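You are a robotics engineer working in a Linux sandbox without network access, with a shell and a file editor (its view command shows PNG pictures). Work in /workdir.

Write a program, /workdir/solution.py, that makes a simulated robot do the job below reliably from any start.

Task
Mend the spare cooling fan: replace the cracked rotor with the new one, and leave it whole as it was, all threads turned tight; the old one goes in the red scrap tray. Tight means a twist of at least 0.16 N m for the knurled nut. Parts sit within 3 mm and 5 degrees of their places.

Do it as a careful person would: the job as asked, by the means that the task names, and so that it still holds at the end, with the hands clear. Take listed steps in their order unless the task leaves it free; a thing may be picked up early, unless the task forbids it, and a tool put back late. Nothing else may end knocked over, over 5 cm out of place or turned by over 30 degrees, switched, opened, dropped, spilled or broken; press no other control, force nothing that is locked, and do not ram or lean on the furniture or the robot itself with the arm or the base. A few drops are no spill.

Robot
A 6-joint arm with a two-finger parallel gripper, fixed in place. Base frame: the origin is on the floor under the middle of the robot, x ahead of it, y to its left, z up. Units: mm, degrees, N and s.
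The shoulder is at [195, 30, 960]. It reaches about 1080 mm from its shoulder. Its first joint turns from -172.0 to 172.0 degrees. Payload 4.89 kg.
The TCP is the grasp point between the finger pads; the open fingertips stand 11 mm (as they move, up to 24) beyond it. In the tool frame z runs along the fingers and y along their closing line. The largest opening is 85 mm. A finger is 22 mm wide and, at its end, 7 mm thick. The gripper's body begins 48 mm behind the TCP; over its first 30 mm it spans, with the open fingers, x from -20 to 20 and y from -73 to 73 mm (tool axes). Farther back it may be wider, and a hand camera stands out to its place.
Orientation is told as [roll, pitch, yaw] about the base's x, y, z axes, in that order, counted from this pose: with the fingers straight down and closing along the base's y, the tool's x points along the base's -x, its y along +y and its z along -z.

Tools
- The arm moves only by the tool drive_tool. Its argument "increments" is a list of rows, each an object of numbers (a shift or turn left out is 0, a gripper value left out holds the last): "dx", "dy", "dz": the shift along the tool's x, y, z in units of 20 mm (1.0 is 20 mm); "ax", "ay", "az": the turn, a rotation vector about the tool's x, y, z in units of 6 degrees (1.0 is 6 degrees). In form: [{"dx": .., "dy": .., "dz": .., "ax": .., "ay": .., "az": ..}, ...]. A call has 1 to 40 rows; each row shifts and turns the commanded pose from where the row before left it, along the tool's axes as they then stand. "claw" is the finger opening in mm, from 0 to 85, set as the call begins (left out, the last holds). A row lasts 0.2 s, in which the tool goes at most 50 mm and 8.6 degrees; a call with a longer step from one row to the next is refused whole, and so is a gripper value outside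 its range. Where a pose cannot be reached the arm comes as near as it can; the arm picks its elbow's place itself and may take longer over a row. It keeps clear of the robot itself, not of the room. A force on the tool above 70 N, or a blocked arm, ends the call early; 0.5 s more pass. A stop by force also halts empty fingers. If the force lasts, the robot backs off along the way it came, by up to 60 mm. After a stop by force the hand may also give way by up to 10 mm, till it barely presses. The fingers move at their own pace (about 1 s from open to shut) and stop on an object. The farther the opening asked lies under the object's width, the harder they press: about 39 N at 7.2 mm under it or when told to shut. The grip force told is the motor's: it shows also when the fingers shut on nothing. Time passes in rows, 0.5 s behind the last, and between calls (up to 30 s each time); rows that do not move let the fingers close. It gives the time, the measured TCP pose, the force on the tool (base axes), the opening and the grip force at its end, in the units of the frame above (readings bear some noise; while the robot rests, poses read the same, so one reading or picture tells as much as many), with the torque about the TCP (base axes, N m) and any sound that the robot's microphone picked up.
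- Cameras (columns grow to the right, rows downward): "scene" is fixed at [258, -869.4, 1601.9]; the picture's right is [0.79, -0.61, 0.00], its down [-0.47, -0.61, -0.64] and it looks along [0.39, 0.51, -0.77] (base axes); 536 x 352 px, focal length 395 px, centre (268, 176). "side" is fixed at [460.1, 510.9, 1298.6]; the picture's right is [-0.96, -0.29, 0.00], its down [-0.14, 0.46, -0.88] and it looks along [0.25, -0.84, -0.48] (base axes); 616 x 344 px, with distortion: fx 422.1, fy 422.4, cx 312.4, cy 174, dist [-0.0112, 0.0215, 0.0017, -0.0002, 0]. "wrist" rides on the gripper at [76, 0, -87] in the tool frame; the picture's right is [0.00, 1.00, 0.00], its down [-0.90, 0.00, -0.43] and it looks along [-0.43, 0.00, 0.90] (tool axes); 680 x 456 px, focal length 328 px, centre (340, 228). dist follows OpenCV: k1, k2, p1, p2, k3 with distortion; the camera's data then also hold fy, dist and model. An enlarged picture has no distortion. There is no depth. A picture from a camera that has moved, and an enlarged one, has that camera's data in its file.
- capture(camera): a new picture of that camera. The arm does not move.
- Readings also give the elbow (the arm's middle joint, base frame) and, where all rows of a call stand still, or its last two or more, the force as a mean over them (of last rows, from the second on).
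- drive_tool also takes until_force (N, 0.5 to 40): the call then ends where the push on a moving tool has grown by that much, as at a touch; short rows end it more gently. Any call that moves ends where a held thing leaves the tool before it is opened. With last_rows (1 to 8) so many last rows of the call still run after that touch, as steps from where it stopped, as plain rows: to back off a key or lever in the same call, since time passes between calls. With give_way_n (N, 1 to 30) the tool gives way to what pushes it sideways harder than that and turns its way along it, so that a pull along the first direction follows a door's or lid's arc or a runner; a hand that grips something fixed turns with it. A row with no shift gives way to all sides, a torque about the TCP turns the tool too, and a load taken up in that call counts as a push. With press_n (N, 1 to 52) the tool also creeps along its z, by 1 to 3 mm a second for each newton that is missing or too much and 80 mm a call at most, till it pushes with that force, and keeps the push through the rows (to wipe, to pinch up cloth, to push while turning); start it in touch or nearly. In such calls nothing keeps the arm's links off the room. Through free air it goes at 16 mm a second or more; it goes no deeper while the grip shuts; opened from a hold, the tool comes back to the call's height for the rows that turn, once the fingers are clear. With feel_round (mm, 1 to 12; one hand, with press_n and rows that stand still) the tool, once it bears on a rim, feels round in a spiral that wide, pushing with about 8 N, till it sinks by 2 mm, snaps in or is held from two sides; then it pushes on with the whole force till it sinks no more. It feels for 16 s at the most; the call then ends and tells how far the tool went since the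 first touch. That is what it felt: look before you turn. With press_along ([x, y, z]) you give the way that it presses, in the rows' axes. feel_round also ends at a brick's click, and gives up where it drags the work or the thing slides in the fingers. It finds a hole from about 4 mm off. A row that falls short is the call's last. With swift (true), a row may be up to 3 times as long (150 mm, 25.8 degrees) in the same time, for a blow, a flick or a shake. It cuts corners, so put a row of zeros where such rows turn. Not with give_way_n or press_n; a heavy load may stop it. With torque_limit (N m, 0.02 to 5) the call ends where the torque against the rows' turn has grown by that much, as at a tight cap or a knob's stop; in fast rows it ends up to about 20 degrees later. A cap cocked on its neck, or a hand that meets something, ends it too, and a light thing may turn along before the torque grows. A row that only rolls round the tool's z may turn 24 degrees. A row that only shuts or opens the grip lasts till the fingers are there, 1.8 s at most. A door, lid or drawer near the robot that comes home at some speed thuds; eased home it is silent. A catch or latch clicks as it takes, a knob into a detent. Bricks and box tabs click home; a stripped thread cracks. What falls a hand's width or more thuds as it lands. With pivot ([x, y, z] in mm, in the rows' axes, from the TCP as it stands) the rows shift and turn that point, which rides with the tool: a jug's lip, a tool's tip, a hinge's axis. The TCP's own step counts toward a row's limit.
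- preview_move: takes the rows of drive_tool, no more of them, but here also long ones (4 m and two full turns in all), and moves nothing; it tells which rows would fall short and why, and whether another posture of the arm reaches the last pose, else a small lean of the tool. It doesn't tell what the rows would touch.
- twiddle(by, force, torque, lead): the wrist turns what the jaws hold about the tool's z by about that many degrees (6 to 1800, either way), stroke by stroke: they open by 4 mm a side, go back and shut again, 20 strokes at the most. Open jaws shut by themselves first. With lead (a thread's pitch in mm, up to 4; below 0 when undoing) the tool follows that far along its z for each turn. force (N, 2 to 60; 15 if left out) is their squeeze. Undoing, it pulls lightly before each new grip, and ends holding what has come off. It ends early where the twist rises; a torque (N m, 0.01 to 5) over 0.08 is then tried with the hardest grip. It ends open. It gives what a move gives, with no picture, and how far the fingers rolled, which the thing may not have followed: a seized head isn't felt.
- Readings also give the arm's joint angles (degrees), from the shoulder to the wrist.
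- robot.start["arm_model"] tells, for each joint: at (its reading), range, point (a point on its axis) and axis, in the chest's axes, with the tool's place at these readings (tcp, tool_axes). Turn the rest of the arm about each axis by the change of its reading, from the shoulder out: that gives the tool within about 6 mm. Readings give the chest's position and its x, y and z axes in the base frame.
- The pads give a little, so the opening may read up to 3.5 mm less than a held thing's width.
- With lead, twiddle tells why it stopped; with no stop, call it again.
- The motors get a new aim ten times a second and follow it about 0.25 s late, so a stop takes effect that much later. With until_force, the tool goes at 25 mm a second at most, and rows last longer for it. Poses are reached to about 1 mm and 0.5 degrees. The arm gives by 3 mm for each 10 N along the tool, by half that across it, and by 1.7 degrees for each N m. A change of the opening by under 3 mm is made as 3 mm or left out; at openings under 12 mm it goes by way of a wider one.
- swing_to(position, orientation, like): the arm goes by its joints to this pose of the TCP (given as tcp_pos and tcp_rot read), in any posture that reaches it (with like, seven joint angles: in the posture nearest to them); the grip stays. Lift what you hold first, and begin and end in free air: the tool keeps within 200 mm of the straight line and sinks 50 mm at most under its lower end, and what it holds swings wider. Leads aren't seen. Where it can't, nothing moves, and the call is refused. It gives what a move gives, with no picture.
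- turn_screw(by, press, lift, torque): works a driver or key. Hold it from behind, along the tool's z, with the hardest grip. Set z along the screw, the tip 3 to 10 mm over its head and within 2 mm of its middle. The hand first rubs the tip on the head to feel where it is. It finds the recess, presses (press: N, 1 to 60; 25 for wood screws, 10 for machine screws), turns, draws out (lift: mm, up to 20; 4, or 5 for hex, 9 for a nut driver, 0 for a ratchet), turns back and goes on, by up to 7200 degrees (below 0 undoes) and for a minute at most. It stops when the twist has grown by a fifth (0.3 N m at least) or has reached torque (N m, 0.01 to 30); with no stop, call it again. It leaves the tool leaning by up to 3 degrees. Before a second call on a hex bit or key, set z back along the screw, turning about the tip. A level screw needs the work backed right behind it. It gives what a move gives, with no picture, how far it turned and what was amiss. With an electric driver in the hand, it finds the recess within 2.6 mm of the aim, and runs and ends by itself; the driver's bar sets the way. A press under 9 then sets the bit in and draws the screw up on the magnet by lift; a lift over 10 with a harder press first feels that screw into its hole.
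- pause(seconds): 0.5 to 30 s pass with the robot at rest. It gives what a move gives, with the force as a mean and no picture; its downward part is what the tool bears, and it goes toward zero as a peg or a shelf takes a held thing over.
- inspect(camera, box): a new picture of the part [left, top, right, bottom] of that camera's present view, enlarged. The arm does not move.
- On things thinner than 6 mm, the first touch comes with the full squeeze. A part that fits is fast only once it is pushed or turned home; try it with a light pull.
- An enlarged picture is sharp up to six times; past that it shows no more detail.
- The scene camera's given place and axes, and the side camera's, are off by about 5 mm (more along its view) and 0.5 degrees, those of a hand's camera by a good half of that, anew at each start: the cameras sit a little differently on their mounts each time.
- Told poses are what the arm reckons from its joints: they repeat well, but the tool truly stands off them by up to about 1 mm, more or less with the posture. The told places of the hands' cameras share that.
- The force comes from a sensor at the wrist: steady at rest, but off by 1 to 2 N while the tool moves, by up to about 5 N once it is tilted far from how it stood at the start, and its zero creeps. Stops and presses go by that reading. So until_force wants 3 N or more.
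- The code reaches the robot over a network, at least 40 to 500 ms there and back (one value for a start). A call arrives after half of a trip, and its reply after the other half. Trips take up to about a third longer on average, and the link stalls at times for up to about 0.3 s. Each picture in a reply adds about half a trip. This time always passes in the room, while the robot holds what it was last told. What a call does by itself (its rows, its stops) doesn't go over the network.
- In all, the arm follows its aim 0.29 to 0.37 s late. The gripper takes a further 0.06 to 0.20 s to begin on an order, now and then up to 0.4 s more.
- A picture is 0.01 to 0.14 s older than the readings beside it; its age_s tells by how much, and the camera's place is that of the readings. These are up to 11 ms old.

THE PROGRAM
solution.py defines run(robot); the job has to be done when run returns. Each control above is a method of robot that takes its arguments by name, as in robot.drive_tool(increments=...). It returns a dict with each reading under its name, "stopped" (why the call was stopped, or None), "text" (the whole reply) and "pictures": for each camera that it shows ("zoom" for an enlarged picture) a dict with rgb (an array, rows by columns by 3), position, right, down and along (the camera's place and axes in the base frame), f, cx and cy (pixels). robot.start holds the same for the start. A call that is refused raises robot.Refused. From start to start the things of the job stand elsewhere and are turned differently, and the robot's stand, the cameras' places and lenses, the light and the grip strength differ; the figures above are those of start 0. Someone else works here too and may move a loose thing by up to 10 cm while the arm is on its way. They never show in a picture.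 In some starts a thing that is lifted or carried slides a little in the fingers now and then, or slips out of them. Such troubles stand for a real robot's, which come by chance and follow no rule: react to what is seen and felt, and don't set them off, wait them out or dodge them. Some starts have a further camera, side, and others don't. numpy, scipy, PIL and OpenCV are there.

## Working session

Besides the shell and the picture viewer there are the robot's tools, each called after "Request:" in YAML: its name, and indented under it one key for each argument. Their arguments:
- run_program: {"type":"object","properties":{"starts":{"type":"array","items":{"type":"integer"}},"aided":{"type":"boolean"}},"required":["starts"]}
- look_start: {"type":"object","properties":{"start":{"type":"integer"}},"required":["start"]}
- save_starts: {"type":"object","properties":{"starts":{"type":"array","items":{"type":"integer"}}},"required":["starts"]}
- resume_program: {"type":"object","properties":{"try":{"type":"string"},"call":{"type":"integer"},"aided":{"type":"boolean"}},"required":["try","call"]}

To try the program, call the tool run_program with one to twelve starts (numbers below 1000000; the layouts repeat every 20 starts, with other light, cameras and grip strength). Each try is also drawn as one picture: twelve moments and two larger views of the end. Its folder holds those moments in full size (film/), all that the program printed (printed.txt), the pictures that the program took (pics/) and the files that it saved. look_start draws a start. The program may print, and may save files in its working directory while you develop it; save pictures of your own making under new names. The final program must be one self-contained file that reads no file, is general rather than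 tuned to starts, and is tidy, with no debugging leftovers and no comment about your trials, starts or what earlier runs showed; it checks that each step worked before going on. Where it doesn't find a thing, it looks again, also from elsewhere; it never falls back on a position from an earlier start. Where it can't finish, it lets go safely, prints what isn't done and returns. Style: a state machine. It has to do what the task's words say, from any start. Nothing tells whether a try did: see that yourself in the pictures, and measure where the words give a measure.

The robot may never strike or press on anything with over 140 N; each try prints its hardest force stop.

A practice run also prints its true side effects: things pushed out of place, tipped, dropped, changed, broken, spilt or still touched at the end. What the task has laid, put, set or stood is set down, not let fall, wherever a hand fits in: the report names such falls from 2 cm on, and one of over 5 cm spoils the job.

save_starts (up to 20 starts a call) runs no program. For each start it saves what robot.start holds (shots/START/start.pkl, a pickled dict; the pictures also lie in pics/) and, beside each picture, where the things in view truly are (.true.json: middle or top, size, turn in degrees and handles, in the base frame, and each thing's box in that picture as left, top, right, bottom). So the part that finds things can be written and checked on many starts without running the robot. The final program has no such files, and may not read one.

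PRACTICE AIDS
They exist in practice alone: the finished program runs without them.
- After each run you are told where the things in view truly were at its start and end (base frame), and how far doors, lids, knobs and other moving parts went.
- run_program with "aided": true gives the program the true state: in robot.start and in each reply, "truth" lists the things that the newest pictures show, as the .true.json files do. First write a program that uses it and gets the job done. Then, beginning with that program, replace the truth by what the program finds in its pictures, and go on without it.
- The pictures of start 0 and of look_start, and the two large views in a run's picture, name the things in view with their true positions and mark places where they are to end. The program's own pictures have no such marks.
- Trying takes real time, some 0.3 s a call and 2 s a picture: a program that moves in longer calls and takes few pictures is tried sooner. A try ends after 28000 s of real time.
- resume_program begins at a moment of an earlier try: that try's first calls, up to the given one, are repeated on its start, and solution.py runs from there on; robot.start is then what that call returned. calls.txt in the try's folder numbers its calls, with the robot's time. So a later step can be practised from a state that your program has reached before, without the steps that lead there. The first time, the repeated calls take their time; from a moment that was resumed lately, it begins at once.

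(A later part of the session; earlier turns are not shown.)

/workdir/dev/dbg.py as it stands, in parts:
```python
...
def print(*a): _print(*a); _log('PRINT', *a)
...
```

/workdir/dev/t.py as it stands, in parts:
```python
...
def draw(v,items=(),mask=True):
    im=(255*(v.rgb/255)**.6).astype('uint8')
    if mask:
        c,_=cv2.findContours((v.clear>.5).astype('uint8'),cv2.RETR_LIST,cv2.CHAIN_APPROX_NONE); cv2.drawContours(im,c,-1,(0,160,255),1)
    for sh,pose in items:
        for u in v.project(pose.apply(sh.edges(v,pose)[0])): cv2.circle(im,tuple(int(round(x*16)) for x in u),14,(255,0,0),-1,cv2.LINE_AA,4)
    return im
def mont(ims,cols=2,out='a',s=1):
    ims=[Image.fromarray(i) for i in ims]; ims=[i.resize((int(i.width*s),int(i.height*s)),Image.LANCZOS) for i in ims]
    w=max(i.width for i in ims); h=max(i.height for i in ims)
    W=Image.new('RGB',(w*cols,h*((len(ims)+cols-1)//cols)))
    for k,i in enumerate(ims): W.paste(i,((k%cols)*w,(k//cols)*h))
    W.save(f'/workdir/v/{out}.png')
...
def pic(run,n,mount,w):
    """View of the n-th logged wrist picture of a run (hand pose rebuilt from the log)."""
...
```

Request:
run_program:
  starts: [43,52,53,54,55,56,57,58,59,62,65,69]

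```text
start 43: the program ran to its end; ended at 848 s after 449 calls; force stops 0; side effects: none; picture: runs/015_start43/film.png
truly, at the start (base frame, mm): new rotor middle [569.0, 149.0, 757.0], turned -148.0 degrees; wire guard middle [620.0, -160.0, 808.0], turned -90.0 degrees; knurled nut middle [604.0, -160.0, 795.0], turned -90.0 degrees; retaining cap middle [738.0, -160.0, 809.0], turned -90.0 degrees; retaining cap middle [537.0, -44.0, 809.0], turned -90.0 degrees; retaining cap middle [537.0, -276.0, 809.0], turned -90.0 degrees; cracked rotor middle [604.0, -160.0, 771.0], turned -90.0 degrees; red scrap tray top [604.0, -480.0, 744.0], turned -90.0 degrees
truly, at the end (base frame, mm): new rotor middle [604.0, -160.0, 771.0], turned -148.0 degrees; wire guard middle [620.0, -160.0, 808.0], turned -90.0 degrees; knurled nut middle [604.0, -160.0, 795.0], turned -78.0 degrees; retaining cap middle [738.0, -160.0, 809.0], turned -90.0 degrees; retaining cap middle [537.0, -44.0, 809.0], turned -90.0 degrees; retaining cap middle [537.0, -276.0, 809.0], turned -91.0 degrees; cracked rotor middle [601.0, -481.0, 761.0], turned -90.0 degrees; red scrap tray top [604.0, -480.0, 744.0], turned -90.0 degrees; leaflet middle [877.0, -137.0, 873.0], turned -89.0 degrees; red scrap tray middle [604.0, -480.0, 755.0], turned -90.0 degrees
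Trying to tighten the nut: the fingers couldn't be set round the nut.
Trying to tighten the nut: the fingers couldn't be set round the nut.
Trying to tighten the nut: the fingers couldn't be set round the nut.
The nut is tightened to 0.55 N m.
The fan is mended, and the cracked rotor lies in the scrap tray.

start 52: the program ran to its end; ended at 725 s after 379 calls; force stops 0; side effects: none; picture: runs/015_start52/film.png
truly, at the start (base frame, mm): new rotor middle [755.0, 89.0, 757.0], turned -155.0 degrees; wire guard middle [770.0, -210.0, 808.0], turned -90.0 degrees; knurled nut middle [754.0, -210.0, 795.0], turned -90.0 degrees; retaining cap middle [888.0, -210.0, 809.0], turned -90.0 degrees; retaining cap middle [687.0, -94.0, 809.0], turned -90.0 degrees; retaining cap middle [687.0, -326.0, 809.0], turned -90.0 degrees; cracked rotor middle [754.0, -210.0, 771.0], turned -90.0 degrees; red scrap tray top [754.0, -530.0, 744.0], turned -90.0 degrees
truly, at the end (base frame, mm): new rotor middle [755.0, -210.0, 771.0], turned -157.0 degrees; wire guard middle [770.0, -210.0, 808.0], turned -90.0 degrees; knurled nut middle [754.0, -210.0, 795.0], turned -76.0 degrees; retaining cap middle [888.0, -210.0, 809.0], turned -62.0 degrees; retaining cap middle [533.0, -120.0, 750.0], turned -70.0 degrees; retaining cap middle [564.0, -34.0, 754.0], turned -150.0 degrees; cracked rotor middle [752.0, -531.0, 761.0], turned -90.0 degrees; red scrap tray top [754.0, -530.0, 744.0], turned -90.0 degrees
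The nut is tightened to 0.38 N m.
Trying to push the caps home: the cap doesn't bear a firm push.
Trying to push the caps home: a pose was out of reach.
Trying to push the caps home: a pose was out of reach.
Trying to push the caps home: a pose was out of reach.
Trying to push the caps home: a pose was out of reach.
Trying to push the caps home: a pose was out of reach.
Not done: push the caps home; look the work over.

start 53: the program ran to its end; ended at 756 s after 377 calls; force stops 0; side effects: none; picture: runs/015_start53/film.png
truly, at the start (base frame, mm): new rotor middle [527.0, -12.0, 757.0], turned -146.0 degrees; wire guard middle [620.0, -310.0, 808.0], turned -90.0 degrees; knurled nut middle [604.0, -310.0, 795.0], turned -90.0 degrees; retaining cap middle [738.0, -310.0, 809.0], turned -90.0 degrees; retaining cap middle [537.0, -194.0, 809.0], turned -90.0 degrees; retaining cap middle [537.0, -426.0, 809.0], turned -90.0 degrees; cracked rotor middle [604.0, -310.0, 771.0], turned -90.0 degrees; red scrap tray top [604.0, -630.0, 744.0], turned -90.0 degrees
truly, at the end (base frame, mm): new rotor middle [604.0, -310.0, 771.0], turned -146.0 degrees; wire guard middle [620.0, -310.0, 808.0], turned -90.0 degrees; knurled nut middle [604.0, -310.0, 795.0], turned -46.0 degrees; retaining cap middle [738.0, -310.0, 809.0], turned -90.0 degrees; retaining cap middle [537.0, -194.0, 809.0], turned -90.0 degrees; retaining cap middle [537.0, -426.0, 809.0], turned -90.0 degrees; cracked rotor middle [604.0, -631.0, 761.0], turned -91.0 degrees; red scrap tray top [604.0, -630.0, 744.0], turned -90.0 degrees; leaflet middle [881.0, -306.0, 873.0], turned -84.0 degrees; red scrap tray middle [604.0, -630.0, 755.0], turned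 -90.0 degrees
The nut is tightened to 0.41 N m.
The fan is mended, and the cracked rotor lies in the scrap tray.

start 54: the program ran to its end; ended at 874 s after 376 calls; force stops 0; side effects: none; picture: runs/015_start54/film.png
truly, at the start (base frame, mm): new rotor middle [650.0, 47.0, 757.0], turned -42.0 degrees; wire guard middle [670.0, -260.0, 808.0], turned -90.0 degrees; knurled nut middle [654.0, -260.0, 795.0], turned -90.0 degrees; retaining cap middle [788.0, -260.0, 809.0], turned -90.0 degrees; retaining cap middle [587.0, -144.0, 809.0], turned -90.0 degrees; retaining cap middle [587.0, -376.0, 809.0], turned -90.0 degrees; cracked rotor middle [654.0, -260.0, 771.0], turned -90.0 degrees; red scrap tray top [654.0, -580.0, 744.0], turned -90.0 degrees
truly, at the end (base frame, mm): new rotor middle [653.0, -260.0, 771.0], turned -42.0 degrees; wire guard middle [670.0, -260.0, 808.0], turned -90.0 degrees; knurled nut middle [654.0, -260.0, 795.0], turned -79.0 degrees; retaining cap middle [788.0, -260.0, 809.0], turned -91.0 degrees; retaining cap middle [587.0, -144.0, 809.0], turned -90.0 degrees; retaining cap middle [587.0, -376.0, 809.0], turned -90.0 degrees; cracked rotor middle [654.0, -580.0, 761.0], turned -90.0 degrees; red scrap tray top [654.0, -580.0, 744.0], turned -90.0 degrees; leaflet middle [931.0, -303.0, 873.0], turned -92.0 degrees; red scrap tray middle [654.0, -580.0, 755.0], turned -90.0 degrees
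The nut is tightened to 0.31 N m.
The fan is mended, and the cracked rotor lies in the scrap tray.

start 55: the program ran to its end; ended at 834 s after 383 calls; force stops 0; side effects: none; picture: runs/015_start55/film.png
truly, at the start (base frame, mm): new rotor middle [567.0, 140.0, 757.0], turned 76.0 degrees; wire guard middle [620.0, -160.0, 808.0], turned -90.0 degrees; knurled nut middle [604.0, -160.0, 795.0], turned -90.0 degrees; retaining cap middle [738.0, -160.0, 809.0], turned -90.0 degrees; retaining cap middle [537.0, -44.0, 809.0], turned -90.0 degrees; retaining cap middle [537.0, -276.0, 809.0], turned -90.0 degrees; cracked rotor middle [604.0, -160.0, 771.0], turned -90.0 degrees; red scrap tray top [604.0, -480.0, 744.0], turned -90.0 degrees
truly, at the end (base frame, mm): new rotor middle [604.0, -160.0, 771.0], turned 76.0 degrees; wire guard middle [620.0, -160.0, 808.0], turned -90.0 degrees; knurled nut middle [604.0, -160.0, 795.0], turned -76.0 degrees; retaining cap middle [738.0, -160.0, 809.0], turned -90.0 degrees; retaining cap middle [537.0, -44.0, 809.0], turned -90.0 degrees; retaining cap middle [537.0, -276.0, 809.0], turned -90.0 degrees; cracked rotor middle [601.0, -480.0, 761.0], turned -91.0 degrees; red scrap tray top [604.0, -480.0, 744.0], turned -90.0 degrees; leaflet middle [887.0, -198.0, 873.0], turned -93.0 degrees; red scrap tray middle [604.0, -480.0, 755.0], turned -90.0 degrees
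The nut is tightened to 0.31 N m.
The fan is mended, and the cracked rotor lies in the scrap tray.

start 56: the program ran to its end; ended at 748 s after 362 calls; force stops 0; side effects: none; picture: runs/015_start56/film.png
truly, at the start (base frame, mm): new rotor middle [609.0, 9.0, 757.0], turned -12.0 degrees; wire guard middle [620.0, -260.0, 808.0], turned -90.0 degrees; retaining cap middle [738.0, -260.0, 809.0], turned -90.0 degrees; retaining cap middle [537.0, -144.0, 809.0], turned -90.0 degrees; retaining cap middle [537.0, -376.0, 809.0], turned -90.0 degrees; cracked rotor middle [604.0, -260.0, 771.0], turned -90.0 degrees; red scrap tray top [604.0, -580.0, 744.0], turned -90.0 degrees; red scrap tray middle [604.0, -580.0, 755.0], turned -90.0 degrees
truly, at the end (base frame, mm): new rotor middle [604.0, -260.0, 771.0], turned -12.0 degrees; wire guard middle [385.0, 155.0, 758.0], turned -90.0 degrees; knurled nut middle [603.0, -260.0, 795.0], turned 55.0 degrees; retaining cap middle [393.0, -349.0, 754.0], turned -90.0 degrees; retaining cap middle [394.0, -169.0, 754.0], turned -30.0 degrees; retaining cap middle [417.0, -80.0, 754.0], turned -150.0 degrees; cracked rotor middle [603.0, -581.0, 761.0], turned -90.0 degrees; red scrap tray top [604.0, -580.0, 744.0], turned -90.0 degrees; leaflet middle [893.0, -248.0, 873.0], turned -91.0 degrees; red scrap tray middle [604.0, -580.0, 755.0], turned -90.0 degrees
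Trying to lift the guard off: a part slipped out of the fingers.
Trying to start the nut on its thread: a part slipped out of the fingers.
Trying to start the nut on its thread: the nut didn't take its thread.
Trying to clear the hand: a part slipped out of the fingers.
Trying to start the nut on its thread: the nut didn't take its thread.
Trying to start the nut on its thread: the nut didn't take its thread.
Trying to start the nut on its thread: the nut didn't take its thread.
Trying to start the nut on its thread: the nut didn't take its thread.
Not done: start the nut on its thread; tighten the nut; put the guard back; push the caps home; look the work over.

start 57: the program ran to its end; ended at 749 s after 364 calls; force stops 0; side effects: none; picture: runs/015_start57/film.png
truly, at the start (base frame, mm): new rotor middle [506.0, 110.0, 757.0], turned 153.0 degrees; wire guard middle [620.0, -260.0, 808.0], turned -90.0 degrees; retaining cap middle [738.0, -260.0, 809.0], turned -90.0 degrees; retaining cap middle [537.0, -144.0, 809.0], turned -90.0 degrees; retaining cap middle [537.0, -376.0, 809.0], turned -90.0 degrees; cracked rotor middle [604.0, -260.0, 771.0], turned -90.0 degrees; red scrap tray top [604.0, -580.0, 744.0], turned -90.0 degrees
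truly, at the end (base frame, mm): new rotor middle [604.0, -261.0, 771.0], turned 154.0 degrees; wire guard middle [620.0, -260.0, 808.0], turned -90.0 degrees; retaining cap middle [738.0, -260.0, 809.0], turned -90.0 degrees; retaining cap middle [537.0, -144.0, 809.0], turned -90.0 degrees; retaining cap middle [537.0, -376.0, 809.0], turned -90.0 degrees; cracked rotor middle [605.0, -580.0, 761.0], turned -90.0 degrees; red scrap tray top [604.0, -580.0, 744.0], turned -90.0 degrees; leaflet middle [890.0, -308.0, 873.0], turned -86.0 degrees; red scrap tray middle [604.0, -580.0, 755.0], turned -90.0 degrees
The nut is tightened to 0.32 N m.
The fan is mended, and the cracked rotor lies in the scrap tray.

start 58: the program ran to its end; ended at 739 s after 375 calls; force stops 0; side effects: none; picture: runs/015_start58/film.png
truly, at the start (base frame, mm): new rotor middle [638.0, 120.0, 757.0], turned 131.0 degrees; wire guard middle [770.0, -260.0, 808.0], turned -90.0 degrees; knurled nut middle [754.0, -260.0, 795.0], turned -90.0 degrees; retaining cap middle [888.0, -260.0, 809.0], turned -90.0 degrees; retaining cap middle [687.0, -144.0, 809.0], turned -90.0 degrees; retaining cap middle [687.0, -376.0, 809.0], turned -90.0 degrees; cracked rotor middle [754.0, -260.0, 771.0], turned -90.0 degrees; red scrap tray top [754.0, -580.0, 744.0], turned -90.0 degrees
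truly, at the end (base frame, mm): new rotor middle [754.0, -260.0, 771.0], turned 130.0 degrees; wire guard middle [770.0, -260.0, 808.0], turned -90.0 degrees; knurled nut middle [754.0, -260.0, 795.0], turned -79.0 degrees; retaining cap middle [888.0, -260.0, 809.0], turned -90.0 degrees; retaining cap middle [687.0, -144.0, 809.0], turned -90.0 degrees; retaining cap middle [687.0, -376.0, 809.0], turned -90.0 degrees; cracked rotor middle [754.0, -579.0, 761.0], turned -90.0 degrees; red scrap tray top [754.0, -580.0, 744.0], turned -90.0 degrees; leaflet middle [1035.0, -191.0, 873.0], turned -86.0 degrees; red scrap tray middle [754.0, -580.0, 755.0], turned -90.0 degrees
The nut is tightened to 0.49 N m.
The fan is mended, and the cracked rotor lies in the scrap tray.

start 59: the program ran to its end; ended at 817 s after 370 calls; force stops 0; side effects: none; picture: runs/015_start59/film.png
truly, at the start (base frame, mm): new rotor middle [510.0, 82.0, 757.0], turned -139.0 degrees; wire guard middle [620.0, -260.0, 808.0], turned -90.0 degrees; knurled nut middle [604.0, -260.0, 795.0], turned -90.0 degrees; retaining cap middle [738.0, -260.0, 809.0], turned -90.0 degrees; retaining cap middle [537.0, -144.0, 809.0], turned -90.0 degrees; retaining cap middle [537.0, -376.0, 809.0], turned -90.0 degrees; cracked rotor middle [604.0, -260.0, 771.0], turned -90.0 degrees; red scrap tray top [604.0, -580.0, 744.0], turned -90.0 degrees
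truly, at the end (base frame, mm): new rotor middle [604.0, -260.0, 771.0], turned -138.0 degrees; wire guard middle [620.0, -260.0, 808.0], turned -90.0 degrees; knurled nut middle [604.0, -260.0, 795.0], turned -82.0 degrees; retaining cap middle [738.0, -260.0, 809.0], turned -90.0 degrees; retaining cap middle [537.0, -144.0, 809.0], turned -90.0 degrees; retaining cap middle [537.0, -376.0, 809.0], turned -90.0 degrees; cracked rotor middle [603.0, -580.0, 761.0], turned -90.0 degrees; red scrap tray top [604.0, -580.0, 744.0], turned -90.0 degrees; leaflet middle [891.0, -249.0, 873.0], turned -93.0 degrees; red scrap tray middle [604.0, -580.0, 755.0], turned -90.0 degrees
The nut is tightened to 0.32 N m.
The fan is mended, and the cracked rotor lies in the scrap tray.

start 62: the program ran to its end; ended at 1787 s after 652 calls; force stops 0; side effects: none; picture: runs/015_start62/film.png
truly, at the start (base frame, mm): new rotor middle [516.0, -62.0, 757.0], turned -132.0 degrees; wire guard middle [620.0, -360.0, 808.0], turned -90.0 degrees; knurled nut middle [604.0, -360.0, 795.0], turned -90.0 degrees; retaining cap middle [738.0, -360.0, 809.0], turned -90.0 degrees; retaining cap middle [537.0, -244.0, 809.0], turned -90.0 degrees; retaining cap middle [537.0, -476.0, 809.0], turned -90.0 degrees; cracked rotor middle [604.0, -360.0, 771.0], turned -90.0 degrees; red scrap tray top [604.0, -680.0, 744.0], turned -90.0 degrees
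truly, at the end (base frame, mm): new rotor middle [604.0, -360.0, 771.0], turned -132.0 degrees; wire guard middle [345.0, -515.0, 758.0], turned -90.0 degrees; knurled nut middle [605.0, -360.0, 795.0], turned -132.0 degrees; retaining cap middle [374.0, -250.0, 754.0], turned -90.0 degrees; retaining cap middle [309.0, -320.0, 754.0], turned -30.0 degrees; retaining cap middle [354.0, -170.0, 754.0], turned -150.0 degrees; cracked rotor middle [604.0, -680.0, 761.0], turned -90.0 degrees; red scrap tray top [604.0, -680.0, 744.0], turned -90.0 degrees; leaflet middle [892.0, -440.0, 873.0], turned -90.0 degrees; red scrap tray middle [604.0, -680.0, 755.0], turned -90.0 degrees
Trying to start the nut on its thread: a part slipped out of the fingers.
Trying to start the nut on its thread: the nut didn't take its thread.
Trying to start the nut on its thread: the nut didn't take its thread.
Trying to start the nut on its thread: the nut didn't take its thread.
Trying to start the nut on its thread: the nut didn't take its thread.
Trying to tighten the nut: the nut turns without coming to bear.
Trying to tighten the nut: the nut turns without coming to bear.
Trying to tighten the nut: the nut turns without coming to bear.
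Trying to tighten the nut: the nut turns without coming to bear.
Trying to tighten the nut: the nut turns without coming to bear.
Trying to tighten the nut: the nut turns without coming to bear.
Not done: tighten the nut; put the guard back; push the caps home; look the work over.

start 65: the program ran to its end; ended at 773 s after 365 calls; force stops 0; side effects: none; picture: runs/015_start65/film.png
truly, at the start (base frame, mm): new rotor middle [582.0, -30.0, 757.0], turned 85.0 degrees; wire guard middle [770.0, -310.0, 808.0], turned -90.0 degrees; knurled nut middle [754.0, -310.0, 795.0], turned -90.0 degrees; retaining cap middle [888.0, -310.0, 809.0], turned -90.0 degrees; retaining cap middle [687.0, -194.0, 809.0], turned -90.0 degrees; retaining cap middle [687.0, -426.0, 809.0], turned -90.0 degrees; cracked rotor middle [754.0, -310.0, 771.0], turned -90.0 degrees; red scrap tray top [754.0, -630.0, 744.0], turned -90.0 degrees
truly, at the end (base frame, mm): new rotor middle [754.0, -310.0, 771.0], turned 84.0 degrees; wire guard middle [771.0, -310.0, 808.0], turned -90.0 degrees; retaining cap middle [888.0, -310.0, 809.0], turned -91.0 degrees; retaining cap middle [687.0, -194.0, 809.0], turned -90.0 degrees; retaining cap middle [687.0, -426.0, 809.0], turned -90.0 degrees; cracked rotor middle [755.0, -630.0, 761.0], turned -90.0 degrees; red scrap tray top [754.0, -630.0, 744.0], turned -90.0 degrees; leaflet middle [1034.0, -349.0, 873.0], turned -94.0 degrees; red scrap tray middle [754.0, -630.0, 755.0], turned -90.0 degrees
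The nut is tightened to 0.31 N m.
The fan is mended, and the cracked rotor lies in the scrap tray.

start 69: the program ran to its end; ended at 710 s after 368 calls; force stops 0; side effects: none; picture: runs/015_start69/film.png
truly, at the start (base frame, mm): new rotor middle [566.0, -6.0, 757.0], turned -80.0 degrees; wire guard middle [670.0, -310.0, 808.0], turned -90.0 degrees; retaining cap middle [788.0, -310.0, 809.0], turned -90.0 degrees; retaining cap middle [587.0, -194.0, 809.0], turned -90.0 degrees; retaining cap middle [587.0, -426.0, 809.0], turned -90.0 degrees; cracked rotor middle [654.0, -310.0, 771.0], turned -90.0 degrees; red scrap tray top [654.0, -630.0, 744.0], turned -90.0 degrees
truly, at the end (base frame, mm): new rotor middle [654.0, -310.0, 771.0], turned -80.0 degrees; wire guard middle [670.0, -311.0, 808.0], turned -90.0 degrees; retaining cap middle [788.0, -310.0, 809.0], turned -90.0 degrees; retaining cap middle [587.0, -194.0, 809.0], turned -89.0 degrees; retaining cap middle [587.0, -426.0, 809.0], turned -89.0 degrees; cracked rotor middle [651.0, -633.0, 761.0], turned -90.0 degrees; red scrap tray top [654.0, -630.0, 744.0], turned -90.0 degrees; leaflet middle [919.0, -356.0, 873.0], turned -91.0 degrees; red scrap tray middle [654.0, -630.0, 755.0], turned -90.0 degrees
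The nut is tightened to 0.31 N m.
The fan is mended, and the cracked rotor lies in the scrap tray.
```

```bash
cd /workdir; cat > dev/l.sh <<'E'
#!/bin/sh
# l.sh run 'pattern' before after
grep -m1 -B$3 -A$4 "$2" /workdir/runs/$1/log.txt | sed -E "s/ j6 [-0-9.]+ t: [0-9.]+//; s/stopped in row ([0-9]+): (.{28}).*/STOP \1 \2/; s/^( pic [0-9]+).*/\1/; s/'until_force'/uf/; s/force: /F/; s/  +/ /g" | cut -c1-170
E
chmod +x dev/l.sh; dev/l.sh 015_start56 "STATE FIT_ROTOR" 0 70
```

```text
STATE FIT_ROTOR -> START_NUT [ 603.6 -259.3 740.7] y0.1 t0.0
 drv 1 {} [ 603. -259.8 878.6] y-0.1 t0.0 aim- [ 0.4 -0.1 0.1] Mz -0.01 w 58.5 F[0.9, -0.5, -0.4]
 drv 7 {'claw': 50} [ 393.4 -259.4 878.7] y-0.1 t0.0 aim- [-0.5 0.1 -0. ] Mz 0.02 w 50.4 F[1.0, -0.6, 0.3]
 drv 2 {'claw': 50} [ 393. -258.9 812.3] y-0.1 t0.0 aim- [-0.1 -0.4 -0.6] Mz 0.02 w 50.4 F[0.8, -0.7, 0.5]
 pic 45
SEE fit_resting [ 393. -259.2 754.7] y-116.8 t0.0 0.91
 drv 10 {uf: 8} [ 393.2 -259.1 767. ] y-0.1 t0.0 aim- [-0.1 -0.1 -0.3] Mz 0.03 w 50.4 F[0.8, -0.3, 0.6]
 pic 46
SEE fit_resting [ 393. -259. 754.7] y-116.8 t0.0 0.93
 drv 0 {'claw': 14} [ 393.2 -259.2 767.1] y-0.1 t0.0 aim- [-0.1 0. -0.4] Mz 0.03 w 27.7 F[0.8, -0.7, 0.8]
 drv 10 {uf: 30} [ 393.3 -259.4 815.4] y-0.1 t0.1 aim- [0. 0. 0.] Mz -0.01 w 13.7 F[1.1, -0.8, 0.3] STOP 10 the held thing left the tool
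STATE START_NUT -> None [ 603.6 -259.3 740.7] y0.1 t0.0
PRINT Trying to start the nut on its thread: a part slipped out of the fingers.
 drv 0 {} [ 393.4 -259.5 815.3] y-0.1 t0.0 aim- [-0.1 0.1 0.1] Mz -0.01 w 13.7 F[1.1, -0.8, 0.1]
 drv 0 {'claw': 33.7} [ 393.4 -259.5 815.3] y-0.1 t0.0 aim- [-0.1 0.1 0.1] Mz 0.0 w 33.6 F[1.2, -0.6, 0.1]
 drv 13 {uf: 30} [ 393.3 -259. 878.3] y-0.1 t0.0 aim- [ 0. -0.4 0.4] Mz 0.01 w 33.6 F[0.7, -0.9, 0.0]
STATE RECOVER -> START_NUT [ 603.6 -259.3 740.7] y0.1 t0.0
 drv 1 {'claw': 50} [ 393.3 -259. 884.5] y-0.1 t0.0 aim- [ 0.1 -0.5 0.2] Mz -0.01 w 50.4 F[0.7, -0.6, 0.3]
 pic 47
SEE fit_resting [ 346.2 -249.1 920.7] y-0.0 t40.8 0.24
 drv 2 {'claw': 85} [ 393.1 -258.9 930.8] y-0.1 t0.0 aim- [ 0.3 -0.6 -0.1] Mz -0.01 w 85.1 F[0.6, -0.6, 0.0]
 pic 48
SEE search [ 440. -297.7 754.7] y0.0 t0.0 0.83
 drv 3 {'claw': 50} [ 439.7 -297.2 878.4] y-0.1 t0.0 aim- [ 0.3 -0.5 0.3] Mz 0.03 w 50.4 F[0.5, -0.5, 0.6]
 drv 2 {'claw': 50} [ 440. -297.6 811.7] y-0.1 t0.0 aim- [ 0. -0.1 -0. ] Mz 0.01 w 50.4 F[0.7, -0.5, 0.6]
 pic 49
SEE fit_resting [ 440.2 -298.4 754.7] y0.0 t0.0 0.92
 drv 10 {uf: 8} [ 440.3 -298. 766.7] y-0.1 t0.0 aim- [-0.1 -0.4 -0. ] Mz 0.03 w 50.4 F[1.1, -0.7, 0.8]
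 pic 50
SEE fit_resting [ 440.2 -298.4 754.7] y0.0 t0.0 0.93
 drv 0 {'claw': 14} [ 440.3 -298. 767. ] y-0.1 t0.0 aim- [-0.1 -0.4 -0.3] Mz 0.02 w 27.7 F[0.8, -1.0, 1.5]
 drv 10 {uf: 30} [ 440.3 -297.9 814.5] y-0.1 t0.0 aim- [-0.1 -0.5 0.2] Mz 0.0 w 27.7 F[0.8, -0.6, -0.6]
 drv 5 {} [ 440.2 -298. 878.6] y-0.1 t0.0 aim- [ 0. -0.4 0.1] Mz -0.01 w 27.7 F[0.7, -0.6, -0.5]
 drv 15 {} [ 603.2 -259.8 878.6] y116.8 t0.2 aim- [0. 0.5 0.1] Mz 0.01 w 27.7 F[0.5, -0.7, 0.2]
 drv 2 {} [ 602.8 -259.1 840. ] y116.8 t0.2 aim- [ 0.4 -0.2 -0. ] Mz 0.03 w 27.7 F[0.6, -0.4, 0.1]
 pic 51
SEE fit_held [ 602.6 -258.4 828. ] y116.9 t0.2 0.9
GRIP nut [ 0.6 -0.2 -12. ] y0.1 t0.0
 drv 1 {} [ 603.5 -260. 839.6] y116.8 t0.2 aim- [0.2 0.1 0.1] Mz 0.02 w 27.7 F[0.5, -0.6, 0.0]
 drv 7 {uf: 6} [ 603.9 -260.2 819.8] y116.8 t0.2 aim- [-0.2 0.3 -0.1] Mz 0.02 w 27.7 F[0.6, -0.7, -0.1]
 drv 2 {} [ 604. -260.1 817.6] y116.8 t0.2 aim- [-0.3 0.2 0.1] Mz 0.01 w 27.7 F[0.3, -0.3, -0.2]
 drv 39 {'torque_limit': 0.15} [ 603.8 -259.9 816.2] y166.9 t0.1 aim- [-0.1 -0. 0.2] Mz 0.01 w 27.7 F[0.7, -0.6, -0.5]
 drv 1 {} [ 603.8 -260. 816.3] y166.9 t0.1 aim- [-0.1 0.1 -0.1] Mz 0.01 w 27.7 F[0.8, -0.7, -0.5]
 drv 2 {} [ 603.8 -260.2 819. ] y166.9 t0.1 aim- [-0.1 0.3 0.2] Mz 0.0 w 27.7 F[1.1, -0.6, -0.6]
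STATE START_NUT -> None [ 603.6 -259.3 740.7] y0.1 t0.0
PRINT Trying to start the nut on its thread: the nut didn't take its thread.
 drv 0 {} [ 603.8 -260.2 819. ] y166.9 t0.1 aim- [-0.1 0.3 0.2] Mz 0.0 w 27.7 F[0.9, -0.6, -0.3]
 drv 12 {uf: 30} [ 603.5 -260. 878.2] y166.9 t0.1 aim- [0.2 0.1 0.5] Mz 0.01 w 27.7 F[1.3, -0.3, -0.9]
 drv 25 {} [ 393. -259.5 878.7] y-0.1 t0.2 aim- [-0.1 0.4 0. ] Mz 0.01 w 27.7 F[1.5, -0.4, -0.5]
 drv 3 {} [ 392.9 -259.4 783. ] y-0.1 t0.3 aim- [0. 0. 0.] Mz 0.02 w 14.3 F[1.0, -0.5, 0.8] heard: thud STOP 4 the held thing left the tool
STATE RECOVER -> None [ 603.6 -259.3 740.7] y0.1 t0.0
PRINT Trying to clear the hand: a part slipped out of the fingers.
 drv 0 {} [ 392.9 -259.6 783.2] y-0.1 t0.2 aim- [ 0. 0.2 -0.2] Mz 0.02 w 14.3 F[0.8, -0.5, 0.9]
 drv 0 {'claw': 34.3} [ 392.9 -259.5 783.2] y-0.1 t0.2 aim- [ 0. 0.1 -0.2] Mz 0.03 w 34.4 F[0.9, -0.6, 0.9]
 drv 20 {uf: 30} [ 393. -259.5 878.5] y-0.1 t0.2 aim- [-0.1 0.1 0.2] Mz -0.01 w 34.4 F[1.2, -0.5, 0.3]
STATE RECOVER -> START_NUT [ 603.6 -259.3 740.7] y0.1 t0.0
 drv 1 {'claw': 50} [ 392.7 -259.7 884.6] y-0.1 t0.2 aim- [0.2 0.1 0.1] Mz 0.0 w 50.4 F[1.3, -0.3, 0.1]
 pic 52
SEE fit_resting [ 357.2 -254.7 913.4] y-0.0 t52.6 0.34
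 drv 2 {'claw': 85} [ 392.9 -259.4 930.8] y-0.1 t0.2 aim- [ 0. -0.2 -0.1] Mz 0.0 w 85.1 F[1.0, -0.1, 0.2]
 pic 53
SEE search [ 382.5 -251.3 754.7] y0.0 t0.0 0.82
 drv 4 {'claw': 50} [ 383.1 -251.4 811.8] y-0.1 t0.2 aim- [-0.6 0.1 -0.1] Mz 0.02 w 50.4 F[1.2, -0.5, 0.5]
 pic 54
SEE fit_resting [ 382.7 -251.5 754.7] y0.0 t0.0 0.89
 drv 10 {uf: 8} [ 383.2 -251.7 766.6] y-0.1 t0.2 aim- [-0.5 0.2 0.1] Mz 0.04 w 50.4 F[1.0, -0.4, 0.4]
 pic 55
SEE fit_resting [ 382.8 -251.4 754.7] y-0.0 t0.0 0.91
 drv 0 {'claw': 14} [ 383.2 -251.7 766.7] y-0.1 t0.2 aim- [-0.5 0.2 0. ] Mz 0.02 w 29.7 F[1.0, -0.5, 0.9]
 drv 10 {uf: 30} [ 383.6 -251.8 814.6] y-0.1 t0.2 aim- [-0.9 0.3 0.1] Mz -0.01 w 29.7 F[0.9, -0.3, -0.5]
 drv 5 {} [ 383.5 -251.5 878.4] y-0.1 t0.2 aim- [-0.8 0. 0.3] Mz -0.02 w 29.7 F[1.0, -0.4, -0.3]
```

```bash
cd /workdir; dev/l.sh 015_start62 "PRINT Trying to start" 14 0; echo; dev/l.sh 015_start43 "STATE START_NUT" 12 10; echo; dev/l.sh 015_start52 "PRINT Trying to push" 26 24
```

```text
STATE FIT_ROTOR -> START_NUT [ 604. -359.7 740.6] y0.2 t0.0
 drv 2 {} [ 603.6 -359.5 879.2] y0.4 t0.1 aim- [ 0.3 -0.3 -0.6] Mz -0.01 w 57.9 F[-0.2, -0.6, -0.4]
 drv 7 {'claw': 50} [ 393.5 -335.5 879.1] y0.4 t0.1 aim- [ 0.1 0.4 -0.5] Mz -0.01 w 49.9 F[0.6, -0.3, -0.4]
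 drv 2 {'claw': 50} [ 392.7 -335.7 812. ] y0.4 t0.1 aim- [ 0.9 0.6 -0.4] Mz 0.0 w 49.9 F[0.2, -0.7, -0.1]
 pic 41
SEE fit_resting [ 393.8 -335.3 754.6] y-108.9 t0.0 0.91
 drv 10 {uf: 8} [ 393.4 -336.3 767.2] y0.4 t0.1 aim- [ 0.4 1. -0.6] Mz 0.01 w 49.9 F[0.3, -0.5, 0.0]
 drv 1 {uf: 8} [ 394. -335.4 766.1] y-0.1 t0.1 aim- [-0.2 0.1 0.4] Mz -0.01 w 49.9 F[0.0, -0.9, -0.3]
 pic 42
SEE fit_resting [ 393.8 -335.1 754.6] y-108.9 t0.0 0.93
 drv 0 {'claw': 14} [ 394. -335.5 766.2] y-0.1 t0.1 aim- [-0.2 0.2 0.3] Mz -0.01 w 27.5 F[0.1, -1.1, 0.0]
 drv 10 {uf: 30} [ 393.8 -334.8 814.4] y-0.1 t0.1 aim- [-0. -0.5 0.1] Mz -0.01 w 27.5 F[0.3, -1.1, -1.3]
 drv 5 {} [ 393.3 -334.7 878.7] y-0.1 t0.1 aim- [0. 0. 0.] Mz -0.02 w 14.1 F[0.0, -0.9, -0.6] heard: thud STOP 7 the held thing left the tool
STATE START_NUT -> None [ 604. -359.7 740.6] y0.2 t0.0
PRINT Trying to start the nut on its thread: a part slipped out of the fingers.

 drv 1 {} [ 604.7 -159.6 840.5] y125.0 t0.4 aim- [ 0.1 -0.7 -1. ] Mz 0.02 w 27.5 F[-0.3, -0.1, 0.1]
 drv 1 {} [ 604.1 -160.6 839.5] y125.0 t0.6 aim- [ 0.6 0.3 -0. ] Mz 0.02 w 27.5 F[0.5, -0.5, 0.3]
 drv 7 {uf: 6} [ 605.5 -160. 823.9] y125.0 t0.6 aim- [-0.8 -0.3 -0. ] Mz 0.03 w 27.5 F[0.8, -0.3, 1.6] STOP 7 the force on the tool change
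 drv 2 {} [ 605.5 -160. 823.9] y125.0 t0.6 aim- [-0.8 -0.3 -2. ] Mz 0.02 w 27.5 F[1.1, 2.8, 5.8]
 drv 39 {'torque_limit': 0.15} [ 605.7 -159.4 822.6] y175.4 t0.2 aim- [-1. -0.9 -2. ] Mz 0.04 w 27.5 F[0.6, 3.0, 5.3]
 drv 1 {} [ 605.8 -159.4 822.6] y175.4 t0.2 aim- [-1.1 -0.9 0. ] Mz 0.04 w 27.5 F[2.1, 2.6, 0.8]
 drv 2 {} [ 605.8 -159.4 822.6] y175.4 t0.2 aim- [-1.1 -0.9 3. ] Mz 0.04 w 27.5 F[4.3, 1.4, -6.5]
 drv 2 {} [ 605.8 -159.4 822.6] y175.3 t0.3 aim- [-1.1 -0.9 0. ] Mz 0.03 w 27.5 F[2.8, 2.9, -1.1]
 drv 0 {'claw': 50} [ 605.8 -159.3 822.6] y175.3 t0.3 aim- [-1.1 -1. 0. ] Mz 0.01 w 50.0 F[0.5, -0.5, 0.9]
 drv 4 {} [ 605.1 -159.9 868.1] y175.3 t0.3 aim- [-0.2 -0.8 -0.5] Mz 0.0 w 50.0 F[-0.2, -0.1, 1.2]
 pic 44
SEE nut True [ 604.3 -160. 808.7] y0.2 t0.0
STATE START_NUT -> TIGHTEN_NUT [ 604.3 -160. 740.1] y0.2 t0.0
 drv 39 {'claw': 50} [ 604.1 -159.5 865.7] y125.3 t0.2 aim- [ 0.2 -0.5 0. ] Mz 0.02 w 50.0 F[0.6, -0.5, 0.5]
 pic 45
SEE nut True [ 604.3 -160. 810. ] y0.2 t0.0
 drv 9 {uf: 8} [ 604.2 -159.6 822. ] y125.3 t0.2 aim- [ 0.1 -0.4 0. ] Mz 0.01 w 50.0 F[0.7, -0.8, 0.7]
 pic 46
SEE nut False [ 604.3 -160. 810. ] y0.2 t0.0
 drv 5 {} [ 604.4 -159.5 867.7] y125.3 t0.2 aim- [-0.1 -0.5 -0.7] Mz 0.01 w 50.0 F[0.8, -0.6, 0.6]
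 drv 1 {'claw': 50} [ 604.4 -159.5 867.6] y125.3 t0.2 aim- [-0.1 -0.5 -0.6] Mz 0.01 w 50.0 F[0.8, -0.9, 0.6]
 pic 47
SEE nut True [ 604.3 -160. 809.7] y0.2 t0.0

SEE fit_resting [ 754.9 -210.4 827.7] y0.0 t0.0 0.85
STATE FIT_GUARD -> FIT_CAPS [ 754.5 -210.4 740.7] y-0.0 t0.0
 drv 7 {'claw': 42} [ 544.3 -299. 878.8] y0.0 t0.2 aim- [ 0.1 -0.6 -0.1] Mz 0.01 w 42.0 F[-0.3, 0.3, 0.2]
 drv 2 {'claw': 42} [ 544.2 -298.6 817.8] y0.1 t0.2 aim- [ 0.2 -1. -0.1] Mz 0.02 w 42.0 F[0.1, 0.9, 0.3]
 pic 52
SEE fit_resting [ 544.2 -299.4 769.7] y0.2 t0.0 1.0
 drv 10 {uf: 8} [ 544.3 -298.9 772.9] y0.1 t0.2 aim- [-0.1 -0.5 -0.2] Mz 0.02 w 42.0 F[-0.5, 0.3, 0.5]
 pic 53
SEE fit_resting [ 543.9 -299.7 769.7] y0.2 t0.0 1.0
 drv 0 {'claw': 6} [ 544.3 -298.9 773. ] y0.1 t0.2 aim- [-0.1 -0.5 -0.3] Mz 0.03 w 21.7 F[-0.3, 0.3, 0.8]
 drv 10 {uf: 30} [ 544.2 -298.5 821.2] y0.1 t0.2 aim- [-0. -0.9 -0.5] Mz 0.02 w 21.7 F[-0.2, 1.0, -0.3]
 drv 4 {} [ 544.5 -298.7 879.4] y0.1 t0.2 aim- [-0.3 -0.7 -0.7] Mz 0.02 w 21.7 F[-0.5, 0.0, -0.7]
 drv 11 {} [ 889.2 -210.1 878.4] y0.1 t0.2 aim- [-0.3 0.5 0.3] Mz 0.01 w 19.6 F[-0.3, 0.2, -0.2]
 drv 1 {} [ 888.9 -210.1 855.2] y0.1 t0.2 aim- [-0. 0.5 -0.2] Mz 0.03 w 19.6 F[-0.2, 0.8, -0.1]
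 pic 54
SEE fit_held [ 888.3 -211.1 848.8] y0.2 t18.3 0.3
GRIP cap [-0.4 -0.8 -3.3] y0.1 t0.2
 drv 1 {} [ 888.9 -210.1 855.1] y0.1 t0.2 aim- [-0. 0.5 -0.1] Mz 0.03 w 19.6 F[-0.2, 0.7, 0.0]
 drv 11 {uf: 6} [ 889.4 -210.2 829.2] y0.1 t0.2 aim- [-0.5 0.6 -0. ] Mz 0.01 w 19.6 F[-0.4, 0.9, 1.0] STOP 11 the force on the tool change
 drv 2 {} [ 889.4 -210.2 829.2] y0.1 t0.2 aim- [-0.5 0.6 -2.5] Mz 0.01 w 19.6 F[-0.9, 1.3, 4.5]
 drv 2 {} [ 889.5 -210.2 829.1] y0.1 t0.2 aim- [-0.6 0.6 -4.9] Mz 0.01 w 19.6 F[-2.2, 1.8, 9.5]
 drv 2 {} [ 889.6 -210.2 828.8] y0.1 t0.1 aim- [-0.7 0.6 -7.1] Mz 0.01 w 19.2 F[-2.7, 1.9, 12.5]
 drv 2 {} [ 889.1 -210. 820.3] y0.1 t0.2 aim- [-0.2 0.4 -1.1] Mz 0.03 w 19.2 F[-0.3, 0.3, 2.8]
 drv 2 {} [ 889. -210.1 817.7] y0.1 t0.2 aim- [-0.1 0.5 -1. ] Mz 0.02 w 19.2 F[-0.1, -0.2, 3.6]
 drv 2 {} [ 889. -210.1 817.6] y0.0 t0.1 aim- [-0.1 0.5 -3.4] Mz 0.02 w 19.2 F[-0.8, 0.2, 6.7]
STATE FIT_CAPS -> None [ 754.5 -210.4 740.7] y-0.0 t0.0
PRINT Trying to push the caps home: the cap doesn't bear a firm push.
 drv 0 {} [ 889. -210.1 817.6] y0.0 t0.1 aim- [-0.1 0.5 -3.4] Mz 0.02 w 19.2 F[-0.7, 0.4, 6.8]
 drv 13 {uf: 30} [ 888.8 -209.8 878.5] y0.1 t0.2 aim- [0.1 0.2 0.2] Mz 0.02 w 19.2 F[-0.6, 0.3, -0.4]
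 drv 11 {} [ 544.8 -299. 878.7] y0.0 t0.2 aim- [ 0.1 -0.6 -0. ] Mz 0.01 w 19.6 F[-0.2, 0.5, 0.0]
 drv 3 {} [ 544.4 -298.8 789.3] y0.1 t0.2 aim- [ 0.5 -0.8 -0.3] Mz 0.02 w 19.6 F[0.4, 0.3, 0.0]
 pic 55
SEE fit_held [ 544. -299.6 786.1] y0.2 t10.7 0.13
GRIP cap [-0.4 -0.8 -3.3] y0.1 t0.2
 drv 1 {} [ 544.4 -298.8 789.3] y0.1 t0.2 aim- [ 0.5 -0.8 -0.3] Mz 0.03 w 19.6 F[0.3, 0.5, 0.0]
 drv 1 {} [ 545.2 -299.4 789.4] y0.1 t0.2 aim- [-0.3 -0.2 -0.4] Mz 0.01 w 19.6 F[-0.3, 0.6, 0.0]
 drv 8 {uf: 3.5} [ 545. -299.2 766.7] y0.1 t0.2 aim- [-0.1 -0.4 0.3] Mz 0.03 w 19.6 F[-0.1, 0.0, 0.4]
 drv 0 {'claw': 42} [ 545.1 -299.2 766.7] y-0.4 t0.2 aim- [-0.2 -0.4 0.3] Mz 0.02 w 42.0 F[-0.1, 0.1, 0.4]
 drv 4 {} [ 545.5 -299.7 812.1] y-0.4 t0.2 aim- [-0.6 -0.1 -0.1] Mz 0.01 w 42.0 F[-0.5, 0.0, -0.4]
 pic 56
SEE fit_resting [ 548.5 -297.6 769.7] y0.2 t0.0 1.0
STATE RECOVER -> FIT_CAPS [ 754.5 -210.4 740.7] y-0.0 t0.0
 drv 1 {'claw': 42} [ 548.8 -296.9 817.9] y-0.4 t0.2 aim- [-0.3 -0.6 -0.2] Mz 0.02 w 42.0 F[-0.2, -0.1, 0.0]
 pic 57
SEE fit_resting [ 548.8 -297.1 769.7] y0.2 t0.0 1.0
 drv 10 {uf: 8} [ 549.5 -297.3 773.2] y-0.4 t0.2 aim- [-0.7 0.2 -0.5] Mz 0.03 w 42.0 F[-0.2, 0.6, -0.1]
 drv 1 {uf: 8} [ 548.5 -296.6 771.9] y0.1 t0.2 aim- [ 0.3 -0.5 0.8] Mz 0.04 w 42.0 F[-0.4, 0.8, 0.1]
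 drv 1 {uf: 8} [ 549.2 -297.4 773. ] y0.1 t0.2 aim- [-0.4 0.3 -0.3] Mz 0.01 w 42.0 F[-0.3, 0.7, 0.2]
 pic 58
SEE fit_resting [ 548.5 -297.5 769.7] y0.2 t0.0 1.0
 drv 0 {'claw': 6} [ 549.2 -297.3 773.1] y0.1 t0.4 aim- [-0.4 0.2 -0.4] Mz 0.02 w 21.7 F[-0.1, 0.5, 0.6]
```

```bash
cd /workdir; dev/l.sh 015_start52 "PRINT Trying to push the caps home: a pose" 12 0; grep -n "GRIP cap\|SPOT" runs/015_start52/log.txt; cd dev; cat > t7.py <<'E'
from t import *
ims=[]
for a in sys.argv[2:]:
    run,ns=a.split(':')
    for n in ns.split(','): ims.append(draw(pic(run,int(n),None,22),mask=False))
mont(ims,int(sys.argv[1]),s=2.1/int(sys.argv[1]))
E
python t7.py 3 015_start52:54,55,61 015_start56:46,50 015_start43:46
```

```text
 drv 3 {} [ 888.6 -209.5 872. ] y0.0 t0.8 aim- [ 0.3 -0.4 0.4] Mz 0.01 w 42.0 F[-0.3, 0.4, 0.0]
 pic 60
 drv 1 {} [ 888.2 -209.7 878.1] y0.0 t0.8 aim- [ 0.7 -0.2 0.6] Mz 0.03 w 41.6 F[-0.2, 0.2, -0.1]
 drv 12 {'claw': 42} [ 498.2 -122. 878.8] y-0.3 t30.8 aim- [-0.7 -1.4 -0.1] Mz -0.09 w 41.6 F[-0.4, 1.9, -0.2]
 drv 3 {'claw': 42} [ 497.4 -122.9 799.6] y-0.3 t30.8 aim- [ 0.1 -0.5 -0.1] Mz -0.12 w 41.6 F[-1.4, 2.2, 0.2]
 pic 61
SEE fit_resting [ 518.2 -121.4 757. ] y60.8 t47.7 0.85
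 drv 3 {'claw': 42} [ 482. -123. 789.2] y-0.1 t47.3 aim- [ 0.7 -0.8 0.1] Mz -0.3 w 41.6 F[-1.6, 3.2, -0.3]
 pic 62
SEE fit_resting [ 519.9 -121.2 753.2] y62.6 t72.7 1.0
 drv 4 {'claw': 42} [ 481.8 -122.9 788.7] y0.1 t48.8 aim- [0. 0. 0.] Mz -0.25 w 42.0 F[-1.1, 2.8, 0.0] out of reach, approached as far as the arm can: row 1 (row 1: the a
STATE FIT_CAPS -> None [ 754.5 -210.4 740.7] y-0.0 t0.0
PRINT Trying to push the caps home: a pose was out of reach.
38:SPOT guard [-245.  425.   37.]
39:SPOT nut [-210.    0.   14.]
40:SPOT cap [-210.  -90.   29.]
41:SPOT cap [-210.   90.   29.]
42:SPOT cap [-190.  175.   29.]
58:GRIP cap [ 0.9 -0.2 -2.4] y0.3 t0.1
81:GRIP cap [-0.2  0.1 -3.7] y60.2 t0.2
102:GRIP cap [ 0.7 -0.5 -3.6] y-60.3 t0.2
383:GRIP cap [-0.4 -0.8 -3.3] y0.1 t0.2
400:GRIP cap [-0.4 -0.8 -3.3] y0.1 t0.2
424:GRIP cap [-0.1 -0.4 -3.8] y0.1 t0.4
```

View /workdir/v/a.png

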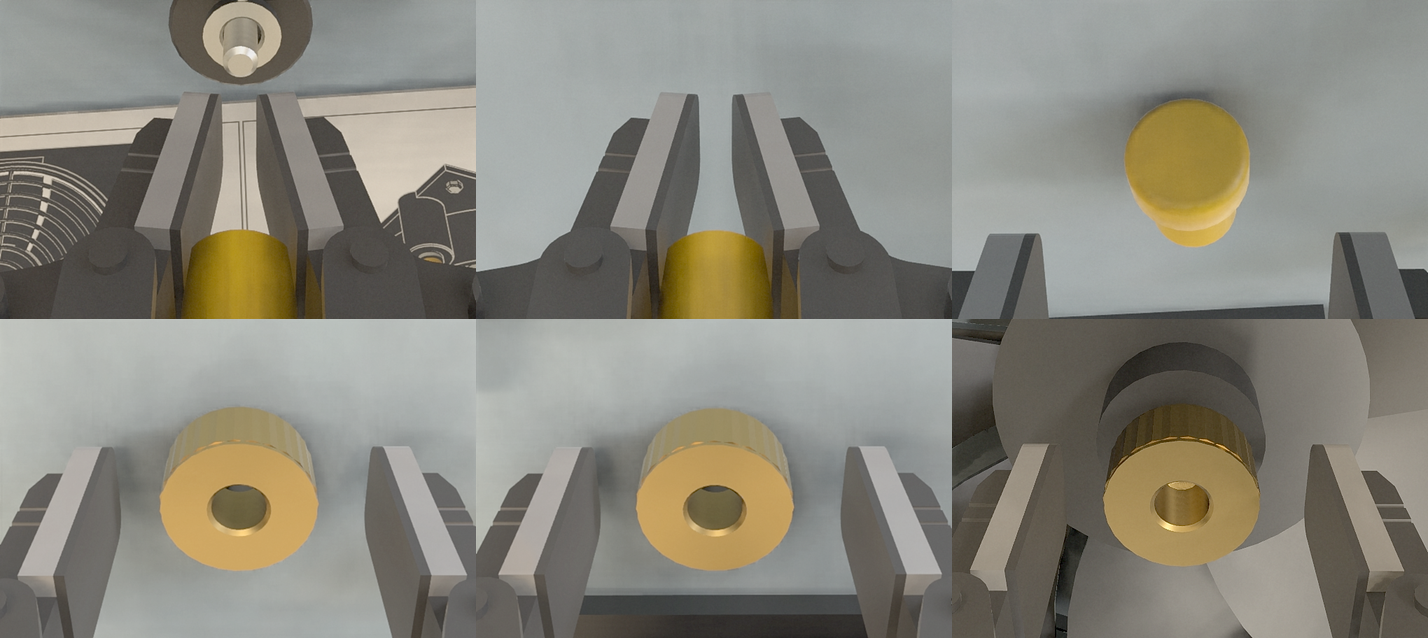

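```bash
cd /workdir; sed -n 70,90p runs/015_start52/log.txt | cut -c1-170; grep -n "capture\|inspect" runs/015_start56/calls.txt | sed -n 48,50p | cut -c1-150; cp solution.py dev/last_full.py; cat > solution.py <<'E'
def run(robot):
    r = robot.capture(camera="wrist")
    for t in r["truth"]: print(t)
E
```

```text
 pic 16 [688.6, -95.8, 871.7, 0.01, 0.23, -60.2, 41.6, -6.38, 1.05, 1.22, 0.24, 0.05, -0.09]
 drv 9 {'until_force': 8} [687.6 -95.1 827.9] y-60.2 t0.2 aim- [-0.7  0.9 -0.4] Mz 0.01 w 41.6 j6 39.4 t: 83.9 force: [-0.6, -0.6, -0.1]
 drv 1 {'until_force': 8} [687.  -94.5 827.9] y-60.2 t0.2 aim- [-0.1  0.4 -0.4] Mz 0.01 w 41.6 j6 39.4 t: 85.2 force: [-0.5, -0.5, 0.1]
 pic 17 [687.0, -94.5, 827.9, 0.01, 0.23, -60.2, 41.6, -6.38, 1.05, 1.22, 0.24, 0.05, -0.09]
 drv 0 {'claw': 6} [687.3 -94.4 828. ] y-60.2 t0.2 aim- [-0.4  0.3 -0.5] Mz 0.01 w 21.7 j6 39.4 t: 86.8 force: [1.0, 0.5, 0.6]
 drv 10 {'until_force': 30} [686.8 -94.7 875.1] y-60.2 t0.2 aim- [0.1 0.6 0.4] Mz 0.0 w 21.7 j6 39.4 t: 89.5 force: [-0.1, 0.5, -0.6] heard: pop
 drv 1 {} [687.1 -94.8 878.1] y-60.2 t0.2 aim- [-0.2  0.7  0.5] Mz 0.0 w 21.7 j6 39.4 t: 90.7 force: [-0.4, 0.4, -0.3]
 drv 8 {} [ 544.9 -121.1  878.6] y-0.1 t0.6 aim- [-0.2  0.7  0. ] Mz -0.01 w 18.5 j6 -29.5 t: 93.4 force: [0.0, 0.0, -0.1]
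 drv 3 {} [ 544.6 -120.9  789.3] y-0.1 t0.5 aim- [0.1 0.5 0.1] Mz -0.01 w 18.5 j6 -29.4 t: 95.0 force: [-0.6, 0.2, 0.2]
 pic 18 [544.6, -120.9, 789.3, 0.3, 0.4, -0.1, 18.5, -6.38, 1.05, 1.22, 0.24, 0.05, -0.09]
SEE fit_held [ 544.3 -120.8  775.5] y60.1 t13.1 0.13
GRIP cap [-0.2  0.1 -3.7] y60.2 t0.2
 drv 1 {} [ 544.6 -120.9  789.4] y-0.1 t0.6 aim- [0.1 0.5 0. ] Mz -0.01 w 18.5 j6 -29.4 t: 96.6 force: [-0.5, 0.2, 0.3]
 drv 8 {'until_force': 3.5} [ 544.7 -120.7  766.9] y-0.1 t0.6 aim- [0.  0.3 0.5] Mz 0.01 w 18.5 j6 -29.5 t: 98.8 force: [-0.6, -0.1, -0.2]
 drv 0 {'claw': 42} [ 544.6 -120.7  767. ] y-0.1 t0.6 aim- [0.1 0.3 0.4] Mz 0.01 w 42.3 j6 -29.5 t: 100.3 force: [-0.5, -0.1, 0.0]
 drv 4 {} [ 544.7 -120.6  812.5] y-0.1 t0.4 aim- [ 0.2  0.2 -0.1] Mz -0.01 w 42.3 j6 -29.4 t: 102.2 force: [-0.5, 0.2, 0.1]
 pic 19 [544.7, -120.6, 812.5, 0.2, 0.3, -0.1, 42.3, -6.38, 1.05, 1.22, 0.24, 0.05, -0.09]
SEE fit_resting [ 522.  -120.8  758.3] y60.2 t30.9 0.68
 drv 2 {} [ 544.8 -121.2  878.8] y-0.1 t0.4 aim- [ 0.1  0.8 -0.2] Mz 0.0 w 42.3 j6 -29.5 t: 103.9 force: [-0.4, -0.1, 0.0]
 drv 8 {'claw': 42} [ 687.6 -327.3  877.4] y59.8 t0.1 aim- [-0.1  0.9  1.2] Mz 0.0 w 42.3 j6 -98.3 t: 106.6 force: [-0.3, 0.5, 0.1]
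 drv 1 {'claw': 42} [ 687.6 -327.4  871. ] y59.8 t0.1 aim- [-0.1  1.   0.6] Mz 0.01 w 42.3 j6 -98.3 t: 107.8 force: [-0.4, 0.2, 0.3]
228:228 459.7 s inspect
230:230 461.8 s capture
233:233 465.6 s inspect
```

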